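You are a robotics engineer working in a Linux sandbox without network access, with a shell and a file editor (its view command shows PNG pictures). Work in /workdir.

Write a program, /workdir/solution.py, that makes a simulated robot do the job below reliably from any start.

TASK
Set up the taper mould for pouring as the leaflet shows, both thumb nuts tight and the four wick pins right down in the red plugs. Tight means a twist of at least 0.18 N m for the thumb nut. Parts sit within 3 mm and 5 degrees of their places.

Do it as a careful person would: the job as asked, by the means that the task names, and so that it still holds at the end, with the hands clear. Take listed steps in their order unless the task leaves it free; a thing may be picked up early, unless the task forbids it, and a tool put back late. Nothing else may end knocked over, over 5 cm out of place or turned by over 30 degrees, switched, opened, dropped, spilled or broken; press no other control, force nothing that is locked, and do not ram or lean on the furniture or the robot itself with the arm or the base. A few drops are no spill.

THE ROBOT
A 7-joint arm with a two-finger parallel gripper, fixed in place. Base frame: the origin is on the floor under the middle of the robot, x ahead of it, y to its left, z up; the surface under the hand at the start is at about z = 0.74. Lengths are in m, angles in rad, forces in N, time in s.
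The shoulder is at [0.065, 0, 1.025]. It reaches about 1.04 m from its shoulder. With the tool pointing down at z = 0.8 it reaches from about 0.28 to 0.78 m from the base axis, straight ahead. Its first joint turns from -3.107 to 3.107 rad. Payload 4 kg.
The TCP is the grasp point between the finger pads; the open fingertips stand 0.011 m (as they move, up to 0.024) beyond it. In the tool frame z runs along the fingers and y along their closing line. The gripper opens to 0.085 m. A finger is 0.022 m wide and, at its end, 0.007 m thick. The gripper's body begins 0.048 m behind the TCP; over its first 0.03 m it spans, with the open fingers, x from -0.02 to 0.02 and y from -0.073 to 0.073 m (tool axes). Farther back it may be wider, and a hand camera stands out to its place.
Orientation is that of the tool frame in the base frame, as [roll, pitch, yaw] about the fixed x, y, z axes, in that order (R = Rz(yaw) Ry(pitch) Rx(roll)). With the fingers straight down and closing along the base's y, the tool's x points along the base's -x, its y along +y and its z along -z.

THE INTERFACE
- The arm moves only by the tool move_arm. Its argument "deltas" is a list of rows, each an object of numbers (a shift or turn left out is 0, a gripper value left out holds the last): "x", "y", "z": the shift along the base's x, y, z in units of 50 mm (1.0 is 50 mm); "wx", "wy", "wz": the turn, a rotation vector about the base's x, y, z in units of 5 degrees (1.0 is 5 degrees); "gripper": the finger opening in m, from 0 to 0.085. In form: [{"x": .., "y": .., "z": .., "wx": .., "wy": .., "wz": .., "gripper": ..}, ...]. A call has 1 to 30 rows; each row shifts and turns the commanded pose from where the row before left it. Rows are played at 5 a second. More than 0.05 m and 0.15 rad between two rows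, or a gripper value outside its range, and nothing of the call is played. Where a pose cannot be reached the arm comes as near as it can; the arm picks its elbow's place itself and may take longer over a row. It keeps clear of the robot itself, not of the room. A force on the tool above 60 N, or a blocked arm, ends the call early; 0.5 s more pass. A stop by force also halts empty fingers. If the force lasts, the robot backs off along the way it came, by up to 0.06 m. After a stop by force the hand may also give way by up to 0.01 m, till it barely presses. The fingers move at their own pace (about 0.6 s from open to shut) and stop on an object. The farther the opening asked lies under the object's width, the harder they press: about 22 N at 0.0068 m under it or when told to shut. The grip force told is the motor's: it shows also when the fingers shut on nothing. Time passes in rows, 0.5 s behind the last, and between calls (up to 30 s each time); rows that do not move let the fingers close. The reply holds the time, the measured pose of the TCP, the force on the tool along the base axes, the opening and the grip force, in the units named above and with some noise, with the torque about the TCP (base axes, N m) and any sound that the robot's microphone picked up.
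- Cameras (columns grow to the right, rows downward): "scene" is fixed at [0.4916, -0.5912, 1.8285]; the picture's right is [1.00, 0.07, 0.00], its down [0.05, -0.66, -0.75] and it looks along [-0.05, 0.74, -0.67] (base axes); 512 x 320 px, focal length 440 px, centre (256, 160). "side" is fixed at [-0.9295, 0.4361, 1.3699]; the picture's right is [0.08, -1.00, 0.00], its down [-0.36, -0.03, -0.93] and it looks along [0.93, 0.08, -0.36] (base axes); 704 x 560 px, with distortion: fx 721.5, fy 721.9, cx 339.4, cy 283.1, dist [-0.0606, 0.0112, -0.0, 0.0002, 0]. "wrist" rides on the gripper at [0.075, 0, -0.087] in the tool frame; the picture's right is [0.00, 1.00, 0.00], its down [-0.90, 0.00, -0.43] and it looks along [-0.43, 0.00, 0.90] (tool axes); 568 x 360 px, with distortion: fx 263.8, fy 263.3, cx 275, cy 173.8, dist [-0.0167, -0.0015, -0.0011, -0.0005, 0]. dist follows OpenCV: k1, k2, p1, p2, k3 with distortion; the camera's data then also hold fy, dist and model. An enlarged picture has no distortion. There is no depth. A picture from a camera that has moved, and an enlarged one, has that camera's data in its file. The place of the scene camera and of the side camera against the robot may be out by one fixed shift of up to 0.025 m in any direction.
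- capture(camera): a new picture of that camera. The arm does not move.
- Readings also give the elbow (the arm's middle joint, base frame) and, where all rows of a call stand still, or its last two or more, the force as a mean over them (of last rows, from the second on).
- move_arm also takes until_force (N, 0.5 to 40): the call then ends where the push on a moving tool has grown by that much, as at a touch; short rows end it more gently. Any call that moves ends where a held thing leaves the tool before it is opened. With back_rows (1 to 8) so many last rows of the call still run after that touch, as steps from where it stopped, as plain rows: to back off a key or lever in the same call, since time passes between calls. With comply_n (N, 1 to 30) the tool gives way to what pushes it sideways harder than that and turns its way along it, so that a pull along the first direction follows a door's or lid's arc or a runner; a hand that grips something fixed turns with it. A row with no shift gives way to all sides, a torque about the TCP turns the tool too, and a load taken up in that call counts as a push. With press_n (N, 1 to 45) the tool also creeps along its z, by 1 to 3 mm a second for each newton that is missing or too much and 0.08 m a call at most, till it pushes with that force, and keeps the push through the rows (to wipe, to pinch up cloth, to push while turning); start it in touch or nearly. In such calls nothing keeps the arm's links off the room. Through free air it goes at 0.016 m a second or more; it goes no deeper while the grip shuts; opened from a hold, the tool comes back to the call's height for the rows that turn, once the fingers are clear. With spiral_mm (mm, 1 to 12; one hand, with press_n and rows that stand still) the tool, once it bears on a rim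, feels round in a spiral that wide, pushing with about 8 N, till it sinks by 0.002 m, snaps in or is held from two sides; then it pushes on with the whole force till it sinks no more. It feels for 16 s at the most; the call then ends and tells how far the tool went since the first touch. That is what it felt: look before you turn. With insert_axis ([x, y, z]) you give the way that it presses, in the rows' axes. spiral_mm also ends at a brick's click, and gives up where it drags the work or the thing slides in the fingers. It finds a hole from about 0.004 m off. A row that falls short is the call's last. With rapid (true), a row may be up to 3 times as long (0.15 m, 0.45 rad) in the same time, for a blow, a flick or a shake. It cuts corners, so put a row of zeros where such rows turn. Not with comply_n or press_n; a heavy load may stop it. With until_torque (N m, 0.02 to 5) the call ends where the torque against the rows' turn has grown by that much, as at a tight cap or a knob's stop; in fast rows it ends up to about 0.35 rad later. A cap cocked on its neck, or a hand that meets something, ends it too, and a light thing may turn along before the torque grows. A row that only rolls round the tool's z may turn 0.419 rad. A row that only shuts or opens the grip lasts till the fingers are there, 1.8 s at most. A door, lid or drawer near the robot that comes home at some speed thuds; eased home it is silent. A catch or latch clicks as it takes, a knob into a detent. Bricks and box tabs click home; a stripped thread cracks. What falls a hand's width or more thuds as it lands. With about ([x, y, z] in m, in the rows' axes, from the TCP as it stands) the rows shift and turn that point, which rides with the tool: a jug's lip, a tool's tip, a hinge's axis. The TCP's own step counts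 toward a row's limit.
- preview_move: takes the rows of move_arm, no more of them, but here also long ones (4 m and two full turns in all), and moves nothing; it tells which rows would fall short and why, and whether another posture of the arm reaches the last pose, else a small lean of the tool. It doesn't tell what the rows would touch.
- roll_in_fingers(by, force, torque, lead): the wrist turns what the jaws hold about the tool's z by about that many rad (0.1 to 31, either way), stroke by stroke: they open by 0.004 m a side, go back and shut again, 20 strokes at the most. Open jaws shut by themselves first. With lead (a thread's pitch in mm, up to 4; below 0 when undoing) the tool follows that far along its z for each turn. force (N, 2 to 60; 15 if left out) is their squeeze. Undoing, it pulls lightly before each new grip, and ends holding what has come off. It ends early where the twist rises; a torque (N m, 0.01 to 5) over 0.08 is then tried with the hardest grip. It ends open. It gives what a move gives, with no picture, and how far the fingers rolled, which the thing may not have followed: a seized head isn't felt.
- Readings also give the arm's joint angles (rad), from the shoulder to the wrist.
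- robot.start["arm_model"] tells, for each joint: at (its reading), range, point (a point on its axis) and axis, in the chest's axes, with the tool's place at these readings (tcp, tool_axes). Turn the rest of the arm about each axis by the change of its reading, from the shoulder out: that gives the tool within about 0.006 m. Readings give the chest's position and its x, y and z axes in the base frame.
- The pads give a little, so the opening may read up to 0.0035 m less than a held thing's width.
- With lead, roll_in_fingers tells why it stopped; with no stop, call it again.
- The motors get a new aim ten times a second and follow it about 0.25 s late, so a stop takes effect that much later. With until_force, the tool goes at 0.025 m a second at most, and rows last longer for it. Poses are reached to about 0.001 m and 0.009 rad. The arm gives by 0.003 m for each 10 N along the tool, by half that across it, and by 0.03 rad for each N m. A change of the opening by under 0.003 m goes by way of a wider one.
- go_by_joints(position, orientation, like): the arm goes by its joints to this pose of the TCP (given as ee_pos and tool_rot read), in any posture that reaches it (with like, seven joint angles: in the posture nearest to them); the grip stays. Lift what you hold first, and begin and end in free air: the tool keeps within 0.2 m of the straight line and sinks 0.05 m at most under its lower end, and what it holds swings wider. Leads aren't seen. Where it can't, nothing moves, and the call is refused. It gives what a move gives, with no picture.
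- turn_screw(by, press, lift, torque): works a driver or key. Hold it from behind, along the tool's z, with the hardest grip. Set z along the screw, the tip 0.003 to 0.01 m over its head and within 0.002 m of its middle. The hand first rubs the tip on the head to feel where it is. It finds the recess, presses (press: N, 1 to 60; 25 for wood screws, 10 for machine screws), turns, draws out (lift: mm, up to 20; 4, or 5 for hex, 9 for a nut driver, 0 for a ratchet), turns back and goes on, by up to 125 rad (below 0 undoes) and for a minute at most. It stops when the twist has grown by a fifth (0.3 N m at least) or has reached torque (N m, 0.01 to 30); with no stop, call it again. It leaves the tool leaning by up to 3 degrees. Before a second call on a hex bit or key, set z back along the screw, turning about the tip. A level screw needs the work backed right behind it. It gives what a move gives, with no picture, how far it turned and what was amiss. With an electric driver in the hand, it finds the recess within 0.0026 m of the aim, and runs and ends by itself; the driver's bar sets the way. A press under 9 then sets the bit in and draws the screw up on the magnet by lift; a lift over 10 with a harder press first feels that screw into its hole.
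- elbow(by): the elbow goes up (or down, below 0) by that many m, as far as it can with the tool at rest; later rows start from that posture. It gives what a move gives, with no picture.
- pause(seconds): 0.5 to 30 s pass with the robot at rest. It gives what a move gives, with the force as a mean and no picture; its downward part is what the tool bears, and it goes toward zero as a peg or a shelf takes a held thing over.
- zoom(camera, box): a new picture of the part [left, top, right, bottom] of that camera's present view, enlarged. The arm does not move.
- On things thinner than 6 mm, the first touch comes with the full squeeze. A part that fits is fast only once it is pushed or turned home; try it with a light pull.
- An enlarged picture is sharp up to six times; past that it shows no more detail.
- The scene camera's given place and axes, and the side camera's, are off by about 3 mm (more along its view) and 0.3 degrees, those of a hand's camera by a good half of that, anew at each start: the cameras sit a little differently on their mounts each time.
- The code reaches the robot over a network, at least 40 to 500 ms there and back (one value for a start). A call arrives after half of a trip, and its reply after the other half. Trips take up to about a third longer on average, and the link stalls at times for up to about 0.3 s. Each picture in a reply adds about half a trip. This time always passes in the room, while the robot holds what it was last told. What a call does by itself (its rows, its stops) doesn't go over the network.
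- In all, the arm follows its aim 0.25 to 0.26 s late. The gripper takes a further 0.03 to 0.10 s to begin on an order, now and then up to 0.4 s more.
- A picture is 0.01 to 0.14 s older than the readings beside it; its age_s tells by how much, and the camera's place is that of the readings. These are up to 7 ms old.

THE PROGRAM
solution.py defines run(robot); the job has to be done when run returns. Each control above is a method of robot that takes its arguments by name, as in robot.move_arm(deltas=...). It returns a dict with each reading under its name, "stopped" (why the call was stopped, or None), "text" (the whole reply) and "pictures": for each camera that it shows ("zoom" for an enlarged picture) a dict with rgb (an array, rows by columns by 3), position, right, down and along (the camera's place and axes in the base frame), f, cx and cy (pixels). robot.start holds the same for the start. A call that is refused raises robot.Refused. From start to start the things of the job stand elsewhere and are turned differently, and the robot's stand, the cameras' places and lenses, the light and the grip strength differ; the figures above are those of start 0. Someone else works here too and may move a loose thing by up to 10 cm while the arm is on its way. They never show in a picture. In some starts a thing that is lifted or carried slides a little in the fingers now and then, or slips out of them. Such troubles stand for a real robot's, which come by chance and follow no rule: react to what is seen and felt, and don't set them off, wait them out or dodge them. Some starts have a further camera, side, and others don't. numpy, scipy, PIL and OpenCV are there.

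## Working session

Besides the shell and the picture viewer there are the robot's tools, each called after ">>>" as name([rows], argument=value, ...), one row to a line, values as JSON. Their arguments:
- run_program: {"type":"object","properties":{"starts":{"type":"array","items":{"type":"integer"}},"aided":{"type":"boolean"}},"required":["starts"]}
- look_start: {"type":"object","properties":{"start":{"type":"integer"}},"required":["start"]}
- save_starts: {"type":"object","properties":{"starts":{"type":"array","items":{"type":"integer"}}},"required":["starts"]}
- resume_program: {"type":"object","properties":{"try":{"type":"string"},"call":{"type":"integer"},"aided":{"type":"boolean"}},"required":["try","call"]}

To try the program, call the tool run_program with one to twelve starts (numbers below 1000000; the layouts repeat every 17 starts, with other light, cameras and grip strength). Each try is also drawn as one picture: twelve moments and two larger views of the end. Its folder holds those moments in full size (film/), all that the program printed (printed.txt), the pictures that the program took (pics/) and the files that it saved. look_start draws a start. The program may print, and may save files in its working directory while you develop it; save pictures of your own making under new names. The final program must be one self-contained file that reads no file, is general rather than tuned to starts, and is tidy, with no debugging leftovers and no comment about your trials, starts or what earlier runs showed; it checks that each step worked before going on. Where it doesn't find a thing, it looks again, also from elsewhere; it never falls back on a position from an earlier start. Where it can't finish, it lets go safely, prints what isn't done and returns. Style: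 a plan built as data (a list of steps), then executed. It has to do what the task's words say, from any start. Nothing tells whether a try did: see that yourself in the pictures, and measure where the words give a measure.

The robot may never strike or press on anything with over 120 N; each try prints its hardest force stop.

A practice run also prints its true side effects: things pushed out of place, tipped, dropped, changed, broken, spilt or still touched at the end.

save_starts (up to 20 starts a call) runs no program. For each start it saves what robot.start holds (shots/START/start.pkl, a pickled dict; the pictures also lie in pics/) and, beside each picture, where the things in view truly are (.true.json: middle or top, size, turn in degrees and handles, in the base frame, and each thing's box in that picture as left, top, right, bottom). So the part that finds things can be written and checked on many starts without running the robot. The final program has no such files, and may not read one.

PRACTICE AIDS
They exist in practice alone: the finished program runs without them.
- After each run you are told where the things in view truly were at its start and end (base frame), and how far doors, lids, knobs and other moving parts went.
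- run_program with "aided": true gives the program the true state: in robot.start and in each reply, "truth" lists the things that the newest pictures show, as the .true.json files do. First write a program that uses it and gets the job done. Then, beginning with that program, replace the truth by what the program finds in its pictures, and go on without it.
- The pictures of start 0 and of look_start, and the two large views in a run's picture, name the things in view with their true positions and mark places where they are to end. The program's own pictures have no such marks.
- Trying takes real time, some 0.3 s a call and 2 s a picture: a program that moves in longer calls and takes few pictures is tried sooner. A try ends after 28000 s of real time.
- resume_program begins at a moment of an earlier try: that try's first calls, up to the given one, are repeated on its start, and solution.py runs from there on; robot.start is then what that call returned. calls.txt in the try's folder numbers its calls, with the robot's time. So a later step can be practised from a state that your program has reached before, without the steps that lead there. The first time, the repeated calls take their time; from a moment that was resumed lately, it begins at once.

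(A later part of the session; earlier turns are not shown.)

```bash
cd /workdir && cat dev/build.sh dev/ed.py dev/trace.py dev/drop.py; ls runs | tail -30; cat runs/028_start156/printed.txt | head -50; grep -n "roll" runs/028_start156/calls.txt | head -30
```

```text
#!/bin/bash
cd /workdir; cat src/*.py > /tmp/clean.py; python3 dev/lint.py /tmp/clean.py | grep -v "unused local"
if [ "$1" = final ]; then cat src/*.py > solution.py; else cat src/*.py dev/trace.py $1 > solution.py; fi
python3 -c "import ast;ast.parse(open('/workdir/solution.py').read())"; wc -l solution.py
def sub(p,*pairs):
    p='/workdir/src/'+p; s=open(p).read()
    for a,b in pairs:
        if isinstance(a,tuple): i=s.index(a[0]); a=s[i:s.index(a[1],i+1)] if a[1] else s[i:]
        assert s.count(a)==1,(s.count(a),a)
        s=s.replace(a,b)
    open(p,'w').write(s)


# ---- development only ----
import pickle as _pk, time as _tm, traceback as _tb
np.set_printoptions(precision=1,suppress=True,linewidth=200,sign=' ',floatmode='fixed')
_F=open('trace.txt','w'); _N=[0]; _T={}; _FITS=[]; _CH=[]; _Q=[0,0]; _JOB=[None]
_T0=_tm.time(); _CAP=[6300]
def _log(*a): print(*a,file=_F,flush=True)
_NAMES={'base':'mould base','plug':'tip plug','tube':'mould tube','head':'pouring head','guide':'pin guide','pin':'wick pin','nut':'thumb nut'}
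class _Proxy:
    def __init__(s,r): s._r=r; s.start=r.start; s.Refused=r.Refused; _T['t']=r.start.get('truth',[])
    def __getattr__(s,name):
        def call(**k):
            if _tm.time()-_T0>_CAP[0]: raise TimeoutError('real time cap')
            try: r=getattr(s._r,name)(**k)
            except s.Refused as e: _log('   REFUSED',name,str(e)[:150]); raise
            _N[0]+=1
            if r.get('truth'): _T['t']=r['truth']
            if name=='zoom': r['pictures']['zoom']['n']=_N[0]
            else:
                o={a:b for a,b in k.items() if a not in('deltas','position','orientation','like','insert_axis')}
                snd=[l for l in r['text'].split('\n') if 'sound' in l or 'hear' in l or 'first touch' in l or 'rolled' in l]
                _log('   #%d t%.0f %s[%d] %s p'%(_N[0],r.get('clock',0),name[:4],len(k.get('deltas',[])),o or ''),np.array(r['ee_pos'])*1e3,'F',np.array(r['wrist_force']),'w%.1f'%(r['gripper_width']*1e3),'j2 %.1f j3 %.1f j7 %.1f'%(r['joint angles'][1],r['joint angles'][2],r['joint angles'][6]),(r['stopped'] or '')[:110],*snd)
                if name[:4]=='roll':
                    _log('      moment',np.array(r['moment'])*100)
                    if not isinstance(r.get('fingers rolled'),float): _log('KEYS',{a:b for a,b in r.items() if a not in('text','truth')}); r['fingers rolled']=float(r['text'].split('fingers rolled:')[1].split()[0])
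            return r
        return call
_vi=View.__init__
def _vinit(s,p): _vi(s,p); s.n=p.get('n')
View.__init__=_vinit
def _tell(kind=None): _log('   truth',[(t['name'].split()[-1],*[round(c*1e3) for c in t['centre']],t.get('tilt')) for t in _T['t'] if kind is None or t['name']==_NAMES[kind.name]])
def _wrap(cls,name,quiet=False):
    f=getattr(cls,name)
    def g(*a,**k):
        t=_tm.process_time()
        if not quiet: _log('>',name,*[(x.kind.name,x.x) for x in a if isinstance(x,Seat)],*[(x.kind.name,(x.middle*1e3).round().tolist(),round(lean(x.place)/DEG)) for x in a if isinstance(x,Thing)],*['cost %.1f tilt %.0f/%.0f open %.0f'%(x.cost,180-lean(x.pick.tool)/DEG,180-lean(x.drop.tool)/DEG,x.pick.opening*1e3) for x in a if isinstance(x,Transfer)])
        _Q[0]+=quiet
        try: return f(*a,**k)
        except (Setback,Unfinished) as e:
            if not getattr(e,'told',0): _log('!!',type(e).__name__,e); e.told=1
            raise
        finally:
            _Q[0]-=quiet
            if name in('screw','press') and _T['t']: _tell()
            if name=='begin' and a[0].scene:
                c=a[0].scene; _pk.dump(dict(base=c.base.place,things=[(t.kind.name,t.place) for t in c.loose],fixtures=c.fixtures,spots=c.spots,leaflet=c.leaflet,outline=c.outline),open('scene.pkl','wb'))
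    g.__name__=name; setattr(cls,name,g)
for _n in 'begin search study take set_in set_down stage drag let_go approach check_mould put_away look_in_hand aim_pin thread check_seat recover fetch inspect screw press find_base leave place look_over'.split(): _wrap(Job,_n)
PLAN[:]=[s._replace(action=getattr(Job,s.action.__name__)) for s in PLAN]
_wrap(Chart,'find',True); _wrap(Chart,'examine',True)
def _vs(views): return [(v.n,v.camera,[(a,[tuple(x) for x in b]) for a,b in v.screens]) for v in views]
def _chart(name):
    f=getattr(Chart,name)
    def g(s,kind,*a,**k):
        t=_tm.process_time(); r=f(s,kind,*a,**k)
        _log('    ',name,kind.name,'pics',s.views[0].n,s.views[-1].n,'c%d'%len(_CH),'cpu%.0f'%(_tm.process_time()-t),*['q%.2f %s l%.0f e%s;'%(q,(carry(p,kind.middle)*1e3).round(),lean(p)/DEG,_err(kind,p)) for p,q in (r[:a[0]+1] if name=='find' else [r]) if p is not None])
        _CH.append((name,kind.name,[x for x in a if not callable(x)],k,s.low+s.span/2,s.span/2,s.bench,_vs(s.views),r,_T['t'])); return r
    setattr(Chart,name,g)
_chart('find'); _chart('examine')
def _truth(kind,place):
    mid=carry(place,(kind.skin.max(0)+kind.skin.min(0))/2)
    c=[np.array(t['centre']) for t in _T['t'] if t['name']==_NAMES.get(kind.name)]
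    return (mid-min(c,key=lambda x:norm(x-mid)))*1e3 if c else ''
def _err(kind,p): e=_truth(kind,p); return round(float(norm(e))) if len(e) else ''
_fit=fit
def fit(kind,guess,views,spread,reach):
    p,q=_fit(kind,guess,views,spread,reach)
    if not _Q[0]:
        inhand=p[2,3]<0.5; w=_JOB[0].arm.tool@p if inhand else p
        if not _Q[1] or q<0.5:
            _log('     fit',kind.name,'pics',[v.n for v in views][-3:],'q%.2f'%q,'d',(carry(p,kind.middle)-carry(guess,kind.middle))*1e3,'rot',turn_between(guess,p)/DEG,'foot%.1f'%((w[2,3]-BENCH)*1e3),'err',_truth(kind,w),'i%d'%len(_FITS))
            _FITS.append((kind.name,guess,p,spread,reach,_vs(views)))
    return p,q
_ut=up_to_tip
def up_to_tip(place,view):
    p=_ut(place,view); _log('     tip pic',view.n,None if p is None else (p[:3,3]-place[:3,3])*1e3,'at',place[:3,3]*1e3,'i%d'%len(_FITS))
    _FITS.append(('pin',place,place if p is None else p,None,None,_vs([view]))); return p
_cf=Scene.confirm
def _confirm(s,v):
    _Q[1]=1
    try: return _cf(s,v)
    finally: _Q[1]=0
Scene.confirm=_confirm
_ts=Job.take_stock
def _take_stock(j,*a,**k):
    r=_ts(j,*a,**k); s=j.scene; _log('   stock missing',[(k.name,s.missing(k)) for k in MOVABLE if s.missing(k)],'leaflet',s.leaflet is not None,[(t.kind.name,_err(t.kind,t.place),round(lean(t.place)/DEG)) for t in s.loose]); return r
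Job.take_stock=_take_stock
_cal=calibrate
def calibrate(kind,guess,views):
    m,p,q=_cal(kind,guess,views); _log('   calib',len(views),m[:3,3]*1e3,turn_between(np.eye(4),m)/DEG*10,'q%.2f'%q,'err',_truth(kind,p)); return m,p,q
_ji=Job.__init__
def _jinit(s,r): _ji(s,r); _JOB[0]=s
Job.__init__=_jinit
_run=run
def run(robot):
    t=_tm.time()
    try: _run(_Proxy(robot))
    except TimeoutError: print('TIME CAP')
    except Exception: _log(_tb.format_exc()); print(_tb.format_exc()[-600:])
    finally:
        _pk.dump(_FITS,open('fits.pkl','wb')); _pk.dump(_CH,open('charts.pkl','wb'))
        print('calls',_N[0],'real %.0f cpu %.0f'%(_tm.time()-t,_tm.process_time()))

# ---- practice drops ----
import os as _os, random as _rd
_PLANS=eval(open('/workdir/dev/drops.txt').read()) if _os.path.exists('/workdir/dev/drops.txt') else [[]]
def _slot():
    for k in range(len(_PLANS)):
        try: _os.close(_os.open('/workdir/dev/slots/%d'%k,_os.O_CREAT|_os.O_EXCL)); return k
        except OSError: pass
    return _rd.randrange(len(_PLANS))
_DROP=[]; _PICKS={}; _ARMED=[0]
_fo=Arm.follow
def _follow(a,poses,opening=None,**o):
    j=_JOB[0]
    if _ARMED[0] and j.held is not None and not o and len(poses)>3:
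        _ARMED[0]=0; n=_rd.randrange(1,len(poses)); _fo(a,poses[:n]); a.grip(a.width+0.02); a.grip(0)
        _log('** PRACTICE DROP',j.held.kind.name,a.tool[:3,3]*1e3); print('practice drop',j.held.kind.name); return False
    return _fo(a,poses,opening,**o)
Arm.follow=_follow
_tk=Job.take
def _take(j,t,m):
    _tk(j,t,m); n=t.kind.name; _PICKS[n]=_PICKS.get(n,0)+1
    if (n,_PICKS[n]) in _DROP: _ARMED[0]=1
Job.take=_take
_run2=run
def run(robot):
    k=_slot(); _DROP[:]=_PLANS[k]; print('slot',k,_DROP); _run2(robot)
021_start137
022_start137
023_start137
024_start138
025_start140
025_start141
025_start142
025_start143
025_start144
025_start145
025_start146
025_start147
025_start148
025_start149
025_start150
025_start151
026_start141
027_start141
028_start152
028_start153
028_start154
028_start155
028_start156
028_start157
028_start158
028_start159
028_start160
028_start161
028_start162
028_start163
slot 7 [('nut', 1)]
practice drop nut
thumb nut 1 on its stud: the nut has left the fingers
thumb nut 1 snug: the nut is not right down
thumb nut 1 snug: the nut is not right down
thumb nut 1 snug: the nut is not right down
thumb nut 1 snug: the nut is not right down
thumb nut 1 snug: the nut is not right down
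thumb nut 1 snug: the nut is not right down
thumb nut 1 snug: the nut is not right down
thumb nut 1 snug: the nut is not right down
thumb nut 1 snug: the nut is not right down
thumb nut 1 snug: the nut is not right down
thumb nut 1 snug: the nut is not right down
thumb nut 1 snug: the nut is not right down
thumb nut 1 snug: the nut is not right down
thumb nut 1 snug: the nut is not right down
thumb nut 1 snug: the nut is not right down
thumb nut 1 snug: the nut is not right down
thumb nut 1 snug: the nut is not right down
thumb nut 1 snug: the nut is not right down
Stopping: too much has gone wrong
Not done: thumb nut 1 snug
Not done: thumb nut 2 tight
Not done: thumb nut 1 tight
Not done: thumb nut 2 still tight
Not done: wick pin 1 through the guide
Not done: wick pin 1 right down in its plug
Not done: wick pin 2 through the guide
Not done: wick pin 2 right down in its plug
Not done: wick pin 3 through the guide
Not done: wick pin 3 right down in its plug
Not done: wick pin 4 through the guide
Not done: wick pin 4 right down in its plug
Not done: the whole mould looked over
calls 1171 real 4337 cpu 53
376:376 935.6 s roll_in_fingers
448:448 1180.6 s roll_in_fingers
449:449 1245.5 s roll_in_fingers
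450:450 1310.5 s roll_in_fingers
451:451 1333.8 s roll_in_fingers
462:462 1382.2 s roll_in_fingers
508:508 1521.3 s roll_in_fingers
552:552 1655.8 s roll_in_fingers
599:599 1794.6 s roll_in_fingers
644:644 1931.4 s roll_in_fingers
692:692 2070.7 s roll_in_fingers
719:719 2151.8 s roll_in_fingers
765:765 2291.6 s roll_in_fingers
813:813 2430.2 s roll_in_fingers
859:859 2565.8 s roll_in_fingers
888:888 2650.8 s roll_in_fingers
914:914 2730.9 s roll_in_fingers
957:957 2863.6 s roll_in_fingers
1001:1001 2998.9 s roll_in_fingers
1046:1046 3134.5 s roll_in_fingers
1093:1093 3273.5 s roll_in_fingers
1120:1120 3354.9 s roll_in_fingers
1167:1167 3494.8 s roll_in_fingers
```

```bash
cd /workdir && grep -n -A6 "roll\[" runs/028_start156/trace.txt | cut -c1-330 | head -90
```

```text
515:   #376 t936 roll[0] {'by': 31, 'force': 15, 'torque': 0.06, 'lead': 1.0} p [ 313.7   10.2  916.5] F [-0.1 -0.1 -0.3] w37.2 j2 0.1 j3 0.1 j7 0.1 the twist at the wrist rose to the torque asked for fingers rolled: 0.035
516-      moment [ 0.0 -2.0  0.0]
517-   #377 t939 move[5] {'until_force': 20} p [ 314.1   10.5  961.8] F [-0.3 -0.4  0.7] w37.2 j2 -0.0 j3 0.1 j7 0.1 
518-> check_seat ('nut', -115)
519-     fit nut pics [378] q0.94 d [-0.3  0.4  4.6] rot [-0.4 -0.7 -0.0] foot146.6 err [ 0.2  0.5 -2.3] i126
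520-   truth [('base', 427, 26, 817, 0), ('plug', 496, 35, 764, 0), ('plug', 450, 29, 764, 0), ('plug', 358, 16, 764, 0), ('plug', 404, 22, 764, 0), ('tube', 450, 29, 811, 0), ('tube', 496, 35, 811, 0), ('tube', 358, 16, 811, 0), ('tube', 404, 22, 811, 0), ('head', 427, 26, 862, 0), ('guide', 427, 25, 878, 0), ('pin', 532, -139,
521-> place ('nut', 115)
--
605:   #448 t1181 roll[0] {'by': 31, 'force': 15, 'torque': 0.06, 'lead': 1.0} p [ 542.0   40.3  914.8] F [ 0.7  0.2  0.7] w37.3 j2 0.7 j3 1.1 j7 -3.1  fingers rolled: 16.232
606-      moment [ 2.0  5.0  0.0]
607:   #449 t1246 roll[0] {'by': 31, 'force': 15, 'torque': 0.06, 'lead': 1.0} p [ 541.6   40.7  912.5] F [ 0.3 -0.3  0.1] w36.6 j2 0.7 j3 1.1 j7 -3.1  fingers rolled: 12.566
608-      moment [ 2.0  2.0  1.0]
609:   #450 t1310 roll[0] {'by': 21.467482457436688, 'force': 15, 'torque': 0.06, 'lead': 1.0} p [ 541.8   40.4  911.0] F [ 0.6 -0.2  0.1] w37.3 j2 0.7 j3 1.1 j7 -3.1  fingers rolled: 12.566
610-      moment [ 5.0 -2.0 -1.0]
611:   #451 t1334 roll[0] {'by': 8.901482457436687, 'force': 15, 'torque': 0.06, 'lead': 1.0} p [ 541.8   40.7  911.0] F [ 0.7  0.2 -0.6] w36.5 j2 0.5 j3 0.1 j7 -0.0 the twist at the wrist rose to the torque asked for fingers rolled: 0.489
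612-      moment [ 1.0 -4.0  5.0]
613-   #452 t1337 move[5] {'until_force': 20} p [ 541.1   39.9  957.3] F [-0.4 -0.1  0.1] w36.5 j2 0.5 j3 0.1 j7 -0.1 
614-> check_seat ('nut', 115)
615-     fit nut pics [453] q1.00 d [ 0.3  1.9 -0.7] rot [ 0.3  0.2  0.0] foot141.3 err [229.0  30.8  -7.6] i146
616-   truth [('base', 427, 25, 817, 0), ('plug', 495, 34, 764, 0), ('plug', 450, 28, 764, 0), ('plug', 358, 16, 764, 0), ('plug', 404, 22, 764, 0), ('tube', 450, 29, 811, 0), ('tube', 495, 34, 811, 0), ('tube', 358, 16, 811, 0), ('tube', 404, 22, 811, 0), ('head', 427, 26, 864, 2), ('guide', 428, 25, 880, 2), ('pin', 532, -139,
617-> screw ('nut', -115)
--
627:   #462 t1382 roll[0] {'by': 18.84955592153876, 'force': 15, 'torque': 0.06, 'lead': 1.0} p [ 313.1    9.6  916.5] F [-0.1  0.9 -0.6] w36.8 j2 0.1 j3 0.0 j7 0.6 the twist at the wrist rose to the torque asked for fingers rolled: 3.63
628-      moment [ 2.0  0.0 -1.0]
629-   #463 t1385 move[5] {'until_force': 20} p [ 314.0   10.9  962.0] F [ 0.0 -0.5 -0.3] w36.8 j2 -0.0 j3 0.0 j7 0.6 
630-> check_seat ('nut', -115)
631-     fit nut pics [464] q0.99 d [-0.2  0.2  5.2] rot [ 0.3 -0.1  0.0] foot147.2 err [ 0.3  0.3 -0.7] i148
632-!! Setback the nut is not right down
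633-   truth [('base', 427, 25, 817, 0), ('plug', 495, 34, 764, 0), ('plug', 450, 28, 764, 0), ('plug', 358, 16, 764, 0), ('plug', 404, 22, 764, 0), ('tube', 450, 29, 811, 0), ('tube', 495, 34, 811, 0), ('tube', 358, 16, 811, 0), ('tube', 404, 22, 811, 0), ('head', 427, 25, 864, 2), ('guide', 428, 25, 880, 2), ('pin', 532, -139,
--
682:   #508 t1521 roll[0] {'by': 18.84955592153876, 'force': 15, 'torque': 0.06, 'lead': 1.0} p [ 312.5    9.3  917.1] F [-0.4 -0.8  0.3] w38.5 j2 0.1 j3 0.1 j7 0.6 the twist at the wrist rose to the torque asked for fingers rolled: 0.489
683-      moment [-1.0  0.0 -1.0]
684-   #509 t1524 move[5] {'until_force': 20} p [ 312.9    8.1  961.9] F [-0.3 -0.8  0.0] w38.5 j2 -0.0 j3 0.1 j7 0.6 
685-> check_seat ('nut', -115)
686-     fit nut pics [510] q0.99 d [-0.3  0.6  4.9] rot [ 0.2  0.0  0.0] foot146.9 err [ 0.2  0.3 -1.0] i160
687-!! Setback the nut is not right down
688-   truth [('base', 427, 25, 817, 0), ('plug', 495, 34, 764, 0), ('plug', 450, 28, 764, 0), ('plug', 358, 16, 764, 0), ('plug', 404, 22, 764, 0), ('tube', 450, 29, 811, 0), ('tube', 495, 34, 811, 0), ('tube', 358, 16, 811, 0), ('tube', 404, 22, 811, 0), ('head', 427, 25, 864, 2), ('guide', 428, 25, 880, 2), ('pin', 532, -139,
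--
735:   #552 t1656 roll[0] {'by': 18.84955592153876, 'force': 15, 'torque': 0.06, 'lead': 1.0} p [ 314.1    9.8  917.3] F [ 0.1 -0.9  0.1] w38.7 j2 0.1 j3 0.1 j7 0.1 the twist at the wrist rose to the torque asked for fingers rolled: 0.035
736-      moment [-1.0 -2.0 -2.0]
737-   #553 t1659 move[5] {'until_force': 20} p [ 313.0    9.3  962.1] F [-0.1  0.8  0.3] w38.7 j2 -0.0 j3 0.1 j7 0.1 
738-> check_seat ('nut', -115)
739-     fit nut pics [554] q0.91 d [-0.3  0.4  3.7] rot [-0.9 -0.5 -0.0] foot145.7 err [ 0.3  0.1 -2.2] i172
740-!! Setback the nut is not right down
741-   truth [('base', 427, 25, 817, 0), ('plug', 495, 34, 764, 0), ('plug', 450, 28, 764, 0), ('plug', 358, 16, 764, 0), ('plug', 404, 22, 764, 0), ('tube', 450, 29, 811, 0), ('tube', 495, 34, 811, 0), ('tube', 358, 16, 811, 0), ('tube', 404, 22, 811, 0), ('head', 427, 25, 864, 2), ('guide', 428, 25, 880, 2), ('pin', 532, -139,
--
791:   #599 t1795 roll[0] {'by': 18.84955592153876, 'force': 15, 'torque': 0.06, 'lead': 1.0} p [ 313.5    9.9  914.7] F [ 0.6 -0.4 -0.4] w38.9 j2 0.1 j3 0.0 j7 0.1 the twist at the wrist rose to the torque asked for fingers rolled: 0.035
792-      moment [ 4.0  0.0 -2.0]
793-   #600 t1798 move[5] {'until_force': 20} p [ 313.2   10.7  959.4] F [ 0.1  0.8  0.4] w38.9 j2 -0.0 j3 0.0 j7 0.0 
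794-> check_seat ('nut', -115)
795-     fit nut pics [601] q0.97 d [-0.2  0.4  3.9] rot [-0.6 -0.2 -0.0] foot145.9 err [ 0.4  0.1 -2.0] i184
796-!! Setback the nut is not right down
797-   truth [('base', 427, 25, 817, 0), ('plug', 495, 34, 764, 0), ('plug', 450, 28, 764, 0), ('plug', 358, 16, 764, 0), ('plug', 404, 22, 764, 0), ('tube', 450, 29, 811, 0), ('tube', 495, 34, 811, 0), ('tube', 358, 16, 811, 0), ('tube', 404, 22, 811, 0), ('head', 427, 25, 864, 2), ('guide', 428, 25, 880, 2), ('pin', 532, -139,
--
845:   #644 t1931 roll[0] {'by': 18.84955592153876, 'force': 15, 'torque': 0.06, 'lead': 1.0} p [ 313.0    9.6  915.5] F [-0.8 -0.6  0.1] w38.8 j2 0.1 j3 0.2 j7 0.1 the twist at the wrist rose to the torque asked for fingers rolled: 0.035
846-      moment [-2.0 -2.0  1.0]
847-   #645 t1934 move[5] {'until_force': 20} p [ 312.8    9.6  960.6] F [ 1.1 -0.1 -0.1] w38.8 j2 -0.0 j3 0.2 j7 0.0 
848-> check_seat ('nut', -115)
849-     fit nut pics [646] q0.94 d [ 0.1  0.7  4.2] rot [-0.0 -0.5 -0.0] foot146.2 err [ 0.6  0.4 -1.7] i196
850-!! Setback the nut is not right down
851-   truth [('base', 427, 25, 817, 0), ('plug', 495, 34, 764, 0), ('plug', 450, 28, 764, 0), ('plug', 358, 16, 764, 0), ('plug', 404, 22, 764, 0), ('tube', 450, 29, 811, 0), ('tube', 495, 34, 811, 0), ('tube', 358, 16, 811, 0), ('tube', 404, 22, 811, 0), ('head', 427, 25, 864, 2), ('guide', 428, 25, 880, 2), ('pin', 532, -139,
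--
902:   #692 t2071 roll[0] {'by': 18.84955592153876, 'force': 15, 'torque': 0.06, 'lead': 1.0} p [ 313.1    9.9  915.7] F [ 0.0  0.1 -0.3] w38.9 j2 0.1 j3 0.2 j7 0.1 the twist at the wrist rose to the torque asked for fingers rolled: 0.035
903-      moment [ 3.0  0.0 -2.0]
904-   #693 t2074 move[5] {'until_force': 20} p [ 313.0   10.3  960.2] F [ 0.0 -1.6  0.0] w38.9 j2 -0.0 j3 0.2 j7 0.0 
905-> check_seat ('nut', -115)
906-     fit nut pics [694] q0.91 d [-0.3  0.5  4.0] rot [ 0.3 -0.5  0.0] foot146.0 err [ 0.2  0.2 -1.9] i208
907-!! Setback the nut is not right down
908-   truth [('base', 427, 25, 817, 0), ('plug', 495, 34, 764, 0), ('plug', 450, 28, 764, 0), ('plug', 358, 16, 764, 0), ('plug', 404, 22, 764, 0), ('tube', 450, 29, 811, 0), ('tube', 495, 34, 811, 0), ('tube', 358, 16, 811, 0), ('tube', 404, 22, 811, 0), ('head', 427, 25, 864, 2), ('guide', 428, 25, 880, 2), ('pin', 532, -139,
--
937:   #719 t2152 roll[0] {'by': 18.84955592153876, 'force': 15, 'torque': 0.06, 'lead': 1.0} p [ 313.4    9.7  915.5] F [ 0.2  0.0  0.0] w38.7 j2 0.1 j3 -0.0 j7 0.0 the twist at the wrist rose to the torque asked for fingers rolled: 0.035
938-      moment [ 1.0 -3.0 -1.0]
939-   #720 t2155 move[5] {'until_force': 20} p [ 313.7    9.8  960.9] F [-0.1 -1.1 -0.2] w38.7 j2 -0.0 j3 -0.0 j7 0.0 
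940-> check_seat ('nut', -115)
941-     fit nut pics [721] q0.96 d [-0.2  0.3  3.8] rot [-0.7 -0.1  0.0] foot145.8 err [ 0.3  0.0 -2.1] i215
942-!! Setback the nut is not right down
943-   truth [('base', 427, 25, 817, 0), ('plug', 495, 34, 764, 0), ('plug', 450, 28, 764, 0), ('plug', 358, 16, 764, 0), ('plug', 404, 22, 764, 0), ('tube', 450, 29, 811, 0), ('tube', 495, 34, 811, 0), ('tube', 358, 16, 811, 0), ('tube', 404, 22, 811, 0), ('head', 427, 25, 864, 2), ('guide', 428, 25, 880, 2), ('pin', 532, -139,
--
992:   #765 t2292 roll[0] {'by': 18.84955592153876, 'force': 15, 'torque': 0.06, 'lead': 1.0} p [ 313.3   10.1  915.5] F [ 0.2  0.5  0.6] w38.4 j2 0.1 j3 -0.1 j7 -0.5 the twist at the wrist rose to the torque asked for fingers rolled: 0.524
993-      moment [ 0.0 -1.0  3.0]
994-   #766 t2294 move[5] {'until_force': 20} p [ 312.2   10.6  961.0] F [-0.4  0.5 -0.7] w38.4 j2 -0.0 j3 -0.1 j7 -0.5 
995-> check_seat ('nut', -115)
996-     fit nut pics [767] q1.00 d [ 0.4  0.2  4.7] rot [-0.5  0.6  0.0] foot146.7 err [ 1.0 -0.1 -1.2] i227
997-!! Setback the nut is not right down
998-   truth [('base', 427, 25, 817, 0), ('plug', 495, 34, 764, 0), ('plug', 450, 28, 764, 0), ('plug', 358, 16, 764, 0), ('plug', 404, 22, 764, 0), ('tube', 450, 29, 811, 0), ('tube', 495, 34, 811, 1), ('tube', 358, 16, 811, 0), ('tube', 404, 22, 811, 0), ('head', 427, 25, 864, 1), ('guide', 428, 25, 880, 2), ('pin', 532, -139,
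--
1049:   #813 t2430 roll[0] {'by': 18.84955592153876, 'force': 15, 'torque': 0.06, 'lead': 1.0} p [ 313.4    9.7  915.0] F [-0.4  0.0 -1.0] w38.4 j2 0.1 j3 -0.1 j7 -0.0 the twist at the wrist rose to the torque asked for fingers rolled: 0.035
1050-      moment [ 2.0  0.0  3.0]
1051-   #814 t2433 move[5] {'until_force': 20} p [ 313.5    7.6  958.8] F [ 0.2  0.1  0.3] w38.7 j2 -0.0 j3 -0.1 j7 -0.0 
1052-> check_seat ('nut', -115)
```

```bash
cd /workdir && grep -h "roll\[" runs/02[58]*/trace.txt | sed -e 's/.*{/{/' -e 's/ p \[.*j7 [-0-9.]* / /' | cut -c1-220 | sed -e "s/'by': [0-9.]*, //" | sed -e 's/fingers rolled: \([0-9]*\)\.[0-9]*/rolled \1/' | sort | uniq -c | sort -rn | head -40
```

```text
     36 {'force': 15, 'torque': 0.06, 'lead': 1.0}  rolled 12
     30 {'force': 15, 'torque': 0.27, 'lead': 1.0} the twist at the wrist rose to the torque asked for rolled 0
     29 {'force': 15, 'torque': 0.06, 'lead': 1.0}  rolled 15
     19 {'force': 15, 'torque': 0.06, 'lead': 1.0} the twist at the wrist rose to the torque asked for rolled 0
     18 {'force': 15, 'torque': 0.06, 'lead': 1.0}  rolled 16
     15 {'force': 15, 'torque': 0.27, 'lead': 1.0} the twist at the wrist rose to the torque asked for rolled 2
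     14 {'force': 15, 'torque': 0.06, 'lead': 1.0} the twist at the wrist rose to the torque asked for rolled 10
     10 {'force': 15, 'torque': 0.27, 'lead': 1.0} the twist at the wrist rose to the torque asked for rolled 1
     10 {'force': 15, 'torque': 0.06, 'lead': 1.0} the twist at the wrist rose to the torque asked for rolled 4
      9 {'force': 15, 'torque': 0.06, 'lead': 1.0}  rolled 3
      9 {'force': 15, 'torque': 0.06, 'lead': 1.0}  rolled 2
      6 {'force': 15, 'torque': 0.27, 'lead': 1.0} the twist at the wrist rose to the torque asked for rolled 3
      6 {'force': 15, 'torque': 0.06, 'lead': 1.0} the twist at the wrist rose to the torque asked for rolled 5
      6 {'force': 15, 'torque': 0.06, 'lead': 1.0} the twist at the wrist rose to the torque asked for rolled 3
      3 {'force': 15, 'torque': 0.06, 'lead': 1.0} the twist at the wrist rose to the torque asked for rolled 6
      3 {'force': 15, 'torque': 0.06, 'lead': 1.0}  rolled 13
      2 {'force': 15, 'torque': 0.06, 'lead': 1.0} the twist at the wrist rose to the torque asked for rolled 9
      1 {'force': 15, 'torque': 0.27, 'lead': 1.0} the twist at the wrist rose to the torque asked for rolled 6
      1 {'force': 15, 'torque': 0.27, 'lead': 1.0} the twist at the wrist rose to the torque asked for rolled 4
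      1 {'force': 15, 'torque': 0.06, 'lead': 1.0} the twist at the wrist rose to the torque asked for rolled 7
      1 {'force': 15, 'torque': 0.06, 'lead': 1.0} the twist at the wrist rose to the torque asked for rolled 11
      1 {'force': 15, 'torque': 0.06, 'lead': 1.0}  rolled 5
      1 {'force': 15, 'torque': 0.06, 'lead': 1.0}  rolled 14
```

```bash
cd /workdir && grep -n -B16 -A3 "did not close" runs/028_start157/trace.txt | cut -c1-260 | head -60; echo; grep -n -B22 -A2 "pin is not right down" runs/028_start153/trace.txt | cut -c1-240 | head -40
```

```text
465-   #288 t631 move[18]  p [ 685.1  337.0  936.4] F [ 0.5  0.0 -0.1] w37.6 j2 1.1 j3 0.4 j7 -1.2 
466-   #289 t632 elbo[0] {'by': 0.3} p [ 685.1  336.9  936.6] F [ 0.1  0.7  0.1] w37.6 j2 1.1 j3 0.4 j7 -1.2 
467-     fit guide pics [291] q1.00 d [-0.0 -0.5  0.9] rot [-0.2  0.4 -0.0] foot12.4 err [ 0.4 -0.2 -0.6] i166
468-     fit guide pics [291] q1.00 d [ 0.0 -0.0  0.1] rot [-0.0  0.0 -0.0] foot12.5 err [ 0.4 -0.2 -0.5] i167
469-     fit guide pics [291] q1.00 d [-0.0 -0.0  0.0] rot [-0.1  0.1 -0.0] foot12.5 err [ 0.4 -0.2 -0.5] i168
470-   #292 t639 move[8] {'until_force': 6} p [ 709.6  349.9  811.3] F [ 0.0  0.5 -0.3] w37.6 j2 1.3 j3 0.4 j7 -1.2 
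471-     fit guide pics [291, 293] q1.00 d [ 0.1  0.2 -0.3] rot [-1.0  1.3  0.0] foot12.1 err [ 0.5 -0.0 -0.9] i169
472-     fit guide pics [291, 293] q0.99 d [-0.0 -0.1  0.4] rot [ 0.0  0.0 -0.0] foot12.5 err [ 0.5 -0.1 -0.5] i170
473-     fit guide pics [293] q0.98 d [ 0.0  0.0 -0.1] rot [ 0.1  0.1  0.0] foot12.4 err [ 0.5 -0.1 -0.6] i171
474-   #294 t642 move[5] {'until_force': 6} p [ 709.7  349.7  784.6] F [ 0.7 -0.4  0.2] w37.6 j2 1.5 j3 0.5 j7 -1.3 
475-   #295 t643 move[2] {'until_force': 6} p [ 708.7  349.8  784.6] F [-0.2 -0.1 -0.7] w37.6 j2 1.4 j3 0.5 j7 -1.3 
476-   #296 t644 move[2] {'until_force': 6} p [ 708.8  349.7  784.6] F [ 0.4 -0.6 -0.2] w37.6 j2 1.4 j3 0.5 j7 -1.3 
477-   #297 t645 move[2] {'until_force': 6} p [ 708.9  349.0  784.1] F [ 0.1  0.2  0.1] w37.6 j2 1.5 j3 0.5 j7 -1.3 
478-   #298 t646 move[2] {'until_force': 6} p [ 708.8  349.3  784.4] F [-0.6  0.5  0.2] w37.6 j2 1.5 j3 0.5 j7 -1.3 
479-   #299 t648 move[2]  p [ 708.8  349.3  784.3] F [-0.1  0.4 -0.3] w0.2 j2 1.5 j3 0.5 j7 -1.3 
480-   #300 t649 move[2]  p [ 708.7  349.2  783.4] F [ 0.0 -0.5 -0.7] w38.1 j2 1.5 j3 0.5 j7 -1.3 
481:!! Setback the fingers did not close on the guide
482-> recover
483-   #301 t650 move[2] {'until_force': 20} p [ 708.5  349.3  783.4] F [ 0.3  0.6  0.6] w38.1 j2 1.4 j3 0.5 j7 -1.3 
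484-> inspect

882-     fit pin pics [605, 609, 613] q0.35 d [-0.6  0.4 -1.9] rot [-0.1  0.7 -0.0] foot32.6 err [-0.7 -0.1  5.0] i227
883-     fit pin pics [605, 609, 613] q0.77 d [-0.5  0.6  0.1] rot [-0.6 -1.3  0.0] foot26.6 err [ 1.4 -0.0 -1.0] i228
884-     fit pin pics [605, 609, 613] q0.77 d [-0.5  0.6 -3.9] rot [-0.6 -1.3  0.0] foot26.7 err [ 1.4 -0.0 -1.0] i229
885-     fit pin pics [605, 609, 613] q0.41 d [-0.5  0.7 -2.8] rot [-0.3 -1.0  0.0] foot31.7 err [ 1.0  0.5  4.0] i230
886-     fit nut pics [605, 609, 613] q0.90 d [-0.0 -0.2 -0.7] rot [-0.9  0.4  0.0] foot141.3 err [ 0.0 -0.3 -0.6] i231
887-     fit nut pics [605, 609, 613] q0.86 d [-0.1  0.1 -0.2] rot [-0.2 -1.4 -0.0] foot141.8 err [-205.6 -103.1   -0.1] i232
888-> search
889-> place ('pin', 69)
890-> press ('pin', 69)
891-   #614 t1636 move[16]  p [ 417.9  388.5  958.2] F [ 0.2  0.1  0.4] w40.4 j2 0.6 j3 0.1 j7 0.0 
892-> check_mould
893-     fit head pics [615] q0.73 d [ 0.2  0.8 -0.0] rot [-0.0  0.0  0.1] foot110.0 err [ 0.3  0.1 -1.0] i233
894-   #616 t1638 move[6]  p [ 418.5  387.2  957.0] F [ 0.0 -0.4  0.4] w40.4 j2 0.6 j3 0.1 j7 0.0 
895-   #617 t1640 move[2]  p [ 418.5  387.2  957.0] F [ 0.2  0.3  0.6] w0.0 j2 0.6 j3 0.1 j7 0.0 
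896-   #618 t1642 move[2] {'until_force': 6} p [ 418.3  386.6  937.0] F [-0.5 -0.3 -0.4] w0.0 j2 0.6 j3 0.1 j7 0.0 
897-   #619 t1643 move[2] {'until_force': 6} p [ 419.0  386.7  936.3] F [-1.6  0.2 -0.6] w0.0 j2 0.6 j3 0.1 j7 0.0 
898-   #620 t1645 move[16] {'until_force': 14} p [ 419.5  387.8  930.8] F [-0.1 -0.3  1.1] w0.0 j2 0.6 j3 0.1 j7 0.0 stopped in row 9: the force on the tool changed by as much as was asked; the commanded pose now lies on the ro
899-   #621 t1648 move[5] {'until_force': 20} p [ 419.6  387.0  977.1] F [ 0.2 -0.4  0.2] w0.0 j2 0.6 j3 0.1 j7 0.0 
900-   #622 t1649 move[2]  p [ 419.6  386.9  977.0] F [-0.1  0.1 -0.9] w40.3 j2 0.6 j3 0.1 j7 0.0 
901-> check_seat ('pin', 69)
902-     fit pin pics [623] q0.84 d [-1.3 -1.6  3.9] rot [-0.8  1.1 -0.0] foot30.5 err [-0.6 -5.2 -6.2] i234
903-     fit pin pics [623] q0.92 d [-0.4 -0.8  3.7] rot [ 1.2  0.1  0.0] foot34.2 err [ 1.4 -2.4 -2.4] i235
904:!! Setback the pin is not right down
905-   truth [('base', 357, 356, 817, 0), ('plug', 419, 387, 764, 0), ('plug', 296, 325, 764, 0), ('plug', 337, 346, 764, 0), ('plug', 378, 367, 764, 0), ('tube', 296, 325, 811, 0), ('tube', 377, 367, 811, 0), ('tube', 419, 387, 811, 0), ('
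906-> recover
--
929-     fit pin pics [635, 639, 643] q0.79 d [-0.8  0.6 -0.2] rot [ 0.3  0.5  0.0] foot26.3 err [-0.7  0.6 -1.3] i243
930-     fit pin pics [635, 639, 643] q0.78 d [-0.8  0.6 -4.2] rot [ 0.3  0.4  0.0] foot26.4 err [-0.7  0.6 -1.3] i244
931-     fit pin pics [635, 639, 643] q0.36 d [-0.4  0.2 -0.7] rot [ 0.3  0.5  0.0] foot33.8 err [-0.4  0.2  6.2] i245
932-     fit pin pics [635, 639, 643] q0.83 d [-0.5  0.6 -0.0] rot [-1.0 -1.0 -0.0] foot26.5 err [ 0.9 -0.3 -1.2] i246
933-     fit pin pics [635, 639, 643] q0.83 d [-0.5  0.6 -4.0] rot [-1.0 -0.9 -0.0] foot26.5 err [ 0.9 -0.3 -1.1] i247
934-     fit pin pics [635, 639, 643] q0.42 d [-0.5  0.8 -2.4] rot [-0.3 -0.6  0.0] foot32.1 err [ 0.6  0.6  4.4] i248
935-     fit nut pics [635, 639, 643] q0.91 d [ 0.0 -0.1 -0.7] rot [-0.3  0.4 -0.0] foot141.3 err [-0.1 -0.1 -0.6] i249
936-     fit nut pics [635, 639, 643] q0.90 d [-0.1  0.1 -0.2] rot [ 0.4 -1.3 -0.0] foot141.8 err [-205.7 -103.0   -0.1] i250
937-> search
938-> press ('pin', 69)
939-   #644 t1706 move[16]  p [ 418.8  388.1  958.3] F [-0.3  0.7 -0.7] w40.5 j2 0.6 j3 -0.1 j7 -0.1 
940-> check_mould
941-     fit head pics [645] q0.71 d [ 0.1  0.8  0.0] rot [-0.0  0.0  0.1] foot110.0 err [ 0.1  0.2 -1.0] i251
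942-   #646 t1708 move[6]  p [ 418.7  387.7  956.9] F [-0.5 -0.4  0.3] w40.5 j2 0.6 j3 -0.1 j7 -0.1 
```

```bash
cd /workdir && cat src/a_geometry.py | head -40; cat dev/fake.py | head -150
```

```text
"""Sets up the taper mould: plugs, tubes, pouring head, pin guide, thumb nuts and wick pins.

The hand camera finds every part by fitting a model of its edges to pictures. Each part is looked at
before it is gripped and again in the fingers, is set in by feel, and is checked in its seat.
"""
import contextlib
import copy
import functools
import itertools
import math
from collections import namedtuple
from dataclasses import dataclass

import cv2
import numpy as np
from scipy import ndimage
from scipy.spatial import cKDTree
from scipy.spatial.transform import Rotation

# ---------------------------------------------------------------------------------------------------
# Poses and solids (metres and radians; a pose is a 4 x 4 matrix)
# ---------------------------------------------------------------------------------------------------

X, Y, Z = np.eye(3)
MM = 0.001
DEG = math.pi / 180
norm = np.linalg.norm


def turn(vector):
    return cv2.Rodrigues(np.array(vector, float))[0]


def turn_between(start, end):
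    """The rotation vector, in outer axes, that leads from one pose's orientation to another's."""
    return Rotation.from_matrix(end[:3, :3] @ start[:3, :3].T).as_rotvec()


def unit(vectors):
    return vectors / np.maximum(norm(vectors, axis=-1, keepdims=True), 1e-12)
"""Offline stand-in: exact kinematics, stubbed vision, random slips. usage: fake.py layout seed slip [v]"""
import sys; sys.path.insert(0,'/workdir/dev')
from util import *
import time, math, traceback, types
S=types.ModuleType('sol'); sys.modules['sol']=S
exec(compile(''.join(open(f).read() for f in sorted(glob.glob('/workdir/src/*.py'))),'/tmp/clean.py','exec'),S.__dict__)
globals().update({k:v for k,v in S.__dict__.items() if not k.startswith('__') and k not in('run','fit','grid')})
K={k.name:k for k in S.SIGNS}; V=False
def log(*a):
    if V: print(*a,flush=True)
class World:
    class Refused(Exception): pass
    def __init__(s,layout,seed,slip):
        s.rng=np.random.default_rng(seed); s.slip=slip; s.W=W=pickle.load(open(f'/workdir/dev/w{layout}.pkl','rb'))
        s.base=Thing(BASE,W['base']); s.things=[]; s.notes=[]; s.drops=[]
        for k,p in W['things']:
            k=K[k]
            if lean(p)<8*DEG:
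                z=p[2,3]-BENCH; p=level(p); p[2,3]+= 0.012 if k is GUIDE else 0.0065 if k is PIN else 0.01 if z>0.006 else 0
            s.things.append(Thing(k,p))
        s.tool=station(0.5,0.45,1.2); s.w=0.085; s.held=None; s.fuse=None; s.clock=0; s.calls=0; s.start=s.reply(); s.twist={}
        s.start['pictures']={'wrist':dict(f=263.8,cx=275,cy=173.8,rgb=np.zeros((360,568,3),'u1'))}
    def reply(s,stopped=None,**k):
        s.calls+=1
        return {'ee_pos':s.tool[:3,3].copy(),'tool_rot':Rotation.from_matrix(s.tool[:3,:3]).as_euler('xyz'),'gripper_width':s.w,'stopped':stopped,'wrist_force':[0,0,0],'joint angles':joints(s.tool) or [bearing(s.tool[:3,3]),0,0,0,0,0,0],**k}
    def seat_of(s,t,tol=3*MM):
        l=inverse(s.base.place)@t.place; m=carry(l,t.kind.middle)
        if lean(l)<4*DEG or t.kind is TUBE and lean(l)>176*DEG:
            for q in SEATS:
                if q.kind is t.kind and norm(m[:2]-(q.x*MM,0))<tol: return q,(m[2]-t.kind.middle[2])/MM
        return None,None
    def fixed(s):
        P=[s.W['fixtures'],COLUMN]
        if s.W['leaflet'] is not None: P.append(carry(s.W['leaflet'],LEAFLET.skin))
        return np.vstack(P)
    def touch(s,tool,sink):
        if lowest(tool,s.w)<BENCH: return 'bench'
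        for t in s.things+[s.base]:
            if t is not s.held and norm(t.middle-tool[:3,3])<0.4 and clearance(tool,hand(round(s.w,4)),t.skin)<-0.7*MM: return t
        if clearance(tool,hand(round(s.w,4)),s.fixed())<-4*MM: return 'fixture'
        if s.held:
            h=Thing(s.held.kind,tool@s.rel); q,foot=s.seat_of(h)
            if q: return 'seat' if sink and foot<(q.home if q.kind is PIN else q.foot)-0.3 else None
            if sink and h.skin[:,2].min()<BENCH-0.6*MM: return 'rest'
            if norm(h.middle-s.src)>0.06:
                for t in s.things+[s.base]:
                    if t is not s.held and norm(t.middle-h.middle)<0.3 and t.gap(h)<-1.5*MM: return t
    def scatter(s,t,at,radius,keep=False):
        k=t.kind
        for n in range(300):
            r=s.rng.random()
            R=np.eye(3) if r<(0.3 if k.round else 0.85) and k is not PIN else turn(math.pi*X) if r<0.55 and k in(PLUG,NUT) or k is HEAD and r<0.93 else turn(90*DEG*Y) if k.round else turn(90*DEG*X) if k is HEAD else np.eye(3)
            if k is PIN: R=turn(87.7*DEG*Y)
            R=t.place[:3,:3] if keep else turn(s.rng.uniform(0,7)*Z)@R
            c=k.skin@R.T; xy=at[:2]+s.rng.normal(size=2)*radius*(1+n/100)
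            new=Thing(k,pose(np.r_[xy-(R@k.middle)[:2],BENCH-c[:,2].min()],R))
            if min(within(s.W['outline'],p) for p in new.corners)>0.005 and all(o.gap(new)>0.5*MM and new.gap(o)>0.5*MM for o in s.things+[s.base] if o is not t) and distance(k.solids,carry(inverse(new.place),s.fixed())).min()>0.002:
                t.place=new.place; log('   ** now',k.name,(t.middle*1e3).round(),round(lean(t.place)/DEG)); return
        raise RuntimeError('no place')
    def fingers(s,o):
        if s.held:
            if o>s.w:
                t,s.held,s.w=s.held,None,o
                if s.seat_of(t)[0] is None:
                    gap=t.skin[:,2].min()-BENCH
                    if gap>0.014: s.notes.append(f'released {t.kind.name} {gap*1e3:.0f} up')
                    if gap>0.014 or 8<lean(t.place)/DEG<82: s.scatter(t,t.middle,0.01)
            return
        w=o
        if o<s.w:
            for t in s.things:
                l=carry(inverse(s.tool),carry(t.place,skin(t.kind.solids,1.5*MM))) if norm(t.middle-s.tool[:3,3])<0.2 else np.zeros((0,3))
                l=l[(abs(l[:,0])<0.011)&(l[:,2]<0.024)&(l[:,2]>-0.02)&(abs(l[:,1])<s.w/2)]
                if len(l):
                    l=l[l[:,2]<fingertip(min(0.085,np.ptp(l[:,1])))]
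                    if len(l) and np.ptp(l[:,1])>w:
                        w=np.ptp(l[:,1]); s.held=t; t.place=shifted(t.place,-(l[:,1].max()+l[:,1].min())/2*s.tool[:3,1]); s.rel=inverse(s.tool)@t.place; s.src=t.middle
                        s.fuse=s.rng.integers(4,30) if s.rng.random()<s.slip else None
        s.w=w
    def move_arm(s,deltas,until_force=None,**k):
        assert 1<=len(deltas)<=30; s.clock+=0.2*len(deltas)+1
        if s.held is None and s.rng.random()<s.slip/40 and s.tool[2,3]>0.95:
            c=[t for t in s.things if s.seat_of(t)[0] is None and t.kind is not PIN]
            if c: t=c[s.rng.integers(len(c))]; s.drops.append('moved '+t.kind.name); s.scatter(t,t.middle,0.04,True)
        for r in deltas:
            d=np.array([r.get(a,0) for a in 'xyz'])*0.05; w=np.array([r.get(a,0) for a in('wx','wy','wz')])*5*DEG
            assert norm(d)<=0.0501 and norm(w)<=0.1501,(d,w)
            if 'gripper' in r: assert 0<=r['gripper']<=0.085; s.fingers(r['gripper'])
            n=1 if s.tool[2,3]>1.06 else math.ceil(norm(d)/(0.001 if until_force and norm(d)<0.011 else 0.012)) or 1
            for i in range(n if norm(d)+norm(w)>0 else 0):
                new=pose(s.tool[:3,3]+d/n,turn(w/n)@s.tool[:3,:3])
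                if norm(new[:3,3]-WRIST*new[:3,2]-SHOULDER)>UPPER_ARM+FOREARM: s.notes.append('reach'); return s.reply('short')
                hit=s.touch(new,d[2]<-1e-5)
                if isinstance(hit,Thing) and s.w==0:
                    q,foot=s.seat_of(hit)
                    if q and q.kind is PIN and foot>q.home: hit.place=shifted(hit.place,d/n); hit=None
                    elif not q and abs(d[2])<1e-4: hit.place=shifted(hit.place,d/n); hit=None
                    elif until_force: s.dragging=hit; return s.reply('force')
                elif s.w==0 and getattr(s,'dragging',None) and until_force==12 and abs(d[2])<1e-4: s.dragging.place=shifted(s.dragging.place,d/n)
                if hit is not None and not(d[2]>0 and norm(d[:2])<0.3*d[2] and s.touch(s.tool,False)):
                    if hit not in('seat','rest'): s.notes.append(f'hit {hit if isinstance(hit,str) else hit.kind.name} f={until_force} held={s.held and s.held.kind.name}'); log('   **',s.notes[-1],s.tool[:3,3])
                    if until_force or hit in('seat','rest'): return s.reply('force')
                s.tool=new
                if s.held: s.held.place=new@s.rel
            if s.held and s.fuse is not None:
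                s.fuse-=1
                if s.fuse<0:
                    t,s.held,s.w=s.held,None,0; s.drops.append(t.kind.name); s.scatter(t,t.middle,0.04); return s.reply('left')
        return s.reply()
    def go_by_joints(s,position,orientation,like): s.tool=pose(position,Rotation.from_euler('xyz',orientation).as_matrix()); return s.reply()
    def roll_in_fingers(s,by,force,torque,lead):
        t=min((t for t in s.things if t.kind is NUT),key=lambda t:norm(t.middle-s.tool[:3,3])); q,foot=s.seat_of(t)
        room=max(0,foot-141.8)*2*math.pi; a=min(by,15.4,room); d=-a/2/math.pi*MM*Z; t.place=shifted(t.place,d); s.tool=shifted(s.tool,d); s.clock+=4*a+5
        return s.reply('torque asked for' if a==room else None,**{'fingers rolled':a})
    def zoom(s,camera,box):
        assert 0<=box[0]<box[2]<=568 and 0<=box[1]<box[3]<=360,box
        c=s.tool@LENS; k=142/(box[2]-box[0]); s.clock+=0.5
        return s.reply(pictures={'zoom':dict(rgb=np.zeros((90,142,3),'u1'),position=c[:3,3],right=c[:3,0],down=c[:3,1],along=c[:3,2],f=263.8*k,cx=(275-box[0])*k,cy=(173.8-box[1])*k)})
    def shot(s): return [Thing(t.kind,t.place) for t in s.things+[s.base]]
_vi=S.View.__init__
def vinit(v,p): _vi(v,p); v.cam0=v.camera.copy(); v.things=R.shot()
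S.View.__init__=vinit
def seen(kind,views):
    out={}
    for v in views:
        F=v.camera@inverse(v.cam0)
        for i,t in enumerate(v.things):
            if t.kind is kind and v.frames(carry(F@t.place,kind.corners)).any() and visible(kind,F@t.place,v)>0.04: out[i]=F@t.place
    return list(out.values())
def ffit(kind,guess,views,spread,reach):
    for p in sorted(seen(kind,views),key=lambda p:norm(carry(p,kind.middle)-carry(guess,kind.middle)))[:1]:
        c=[p@pose(2*kind.middle,turn(math.pi*X))]*kind.reversible+[p]; p=max(c,key=lambda p:p[:3,2]@guess[:3,2])
        if kind.round: p=pose(p[:3,3],turn(swing(guess[:3,2],p[:3,2]))@guess[:3,:3])
        elif p[:3,0]@guess[:3,0]<0: p=p@pose(rotation=turn(math.pi*Z))
        if norm(carry(p,kind.corners)-carry(guess,kind.corners),axis=1).max()<reach+2*MM: return shifted(p,R.rng.normal(size=3)*0.15*MM),0.9
    return guess,0.1
S.fit=ffit; S.agreement=lambda k,p,v:ffit(k,p,v,0,0)[1]; S.calibrate=lambda k,g,v:(np.eye(4),R.base.place,0.95 if len(v)>2 else 0)
class FChart:
    def __init__(s,views,centre,radius,bench=None,quorum=0): s.views,s.c,s.r=views,np.array(centre[:2]),radius
    def bench_under(s,p): return R.W['outline']
    def fixtures(s,known): return R.W['fixtures']
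    def clearings(s): return R.W['spots']
    def find(s,kind,wanted,taken=(),floors=(0,)):
        if kind is LEAFLET: return [(R.W['leaflet'],0.9)]
        return [(p,0.9) for p in seen(kind,s.views) if apart(kind,p,taken) and abs(carry(p,kind.middle)[:2]-s.c).max()<s.r]
    def examine(s,kind,guess,likely):
        c=[x for x in s.find(kind,1) if likely(x[0])]
        return min(c,key=lambda x:norm(carry(x[0],kind.middle)-carry(guess,kind.middle))) if c and len(s.views)>1 else (None,0)
def ftip(place,view):
    if R.held is None: return None
```

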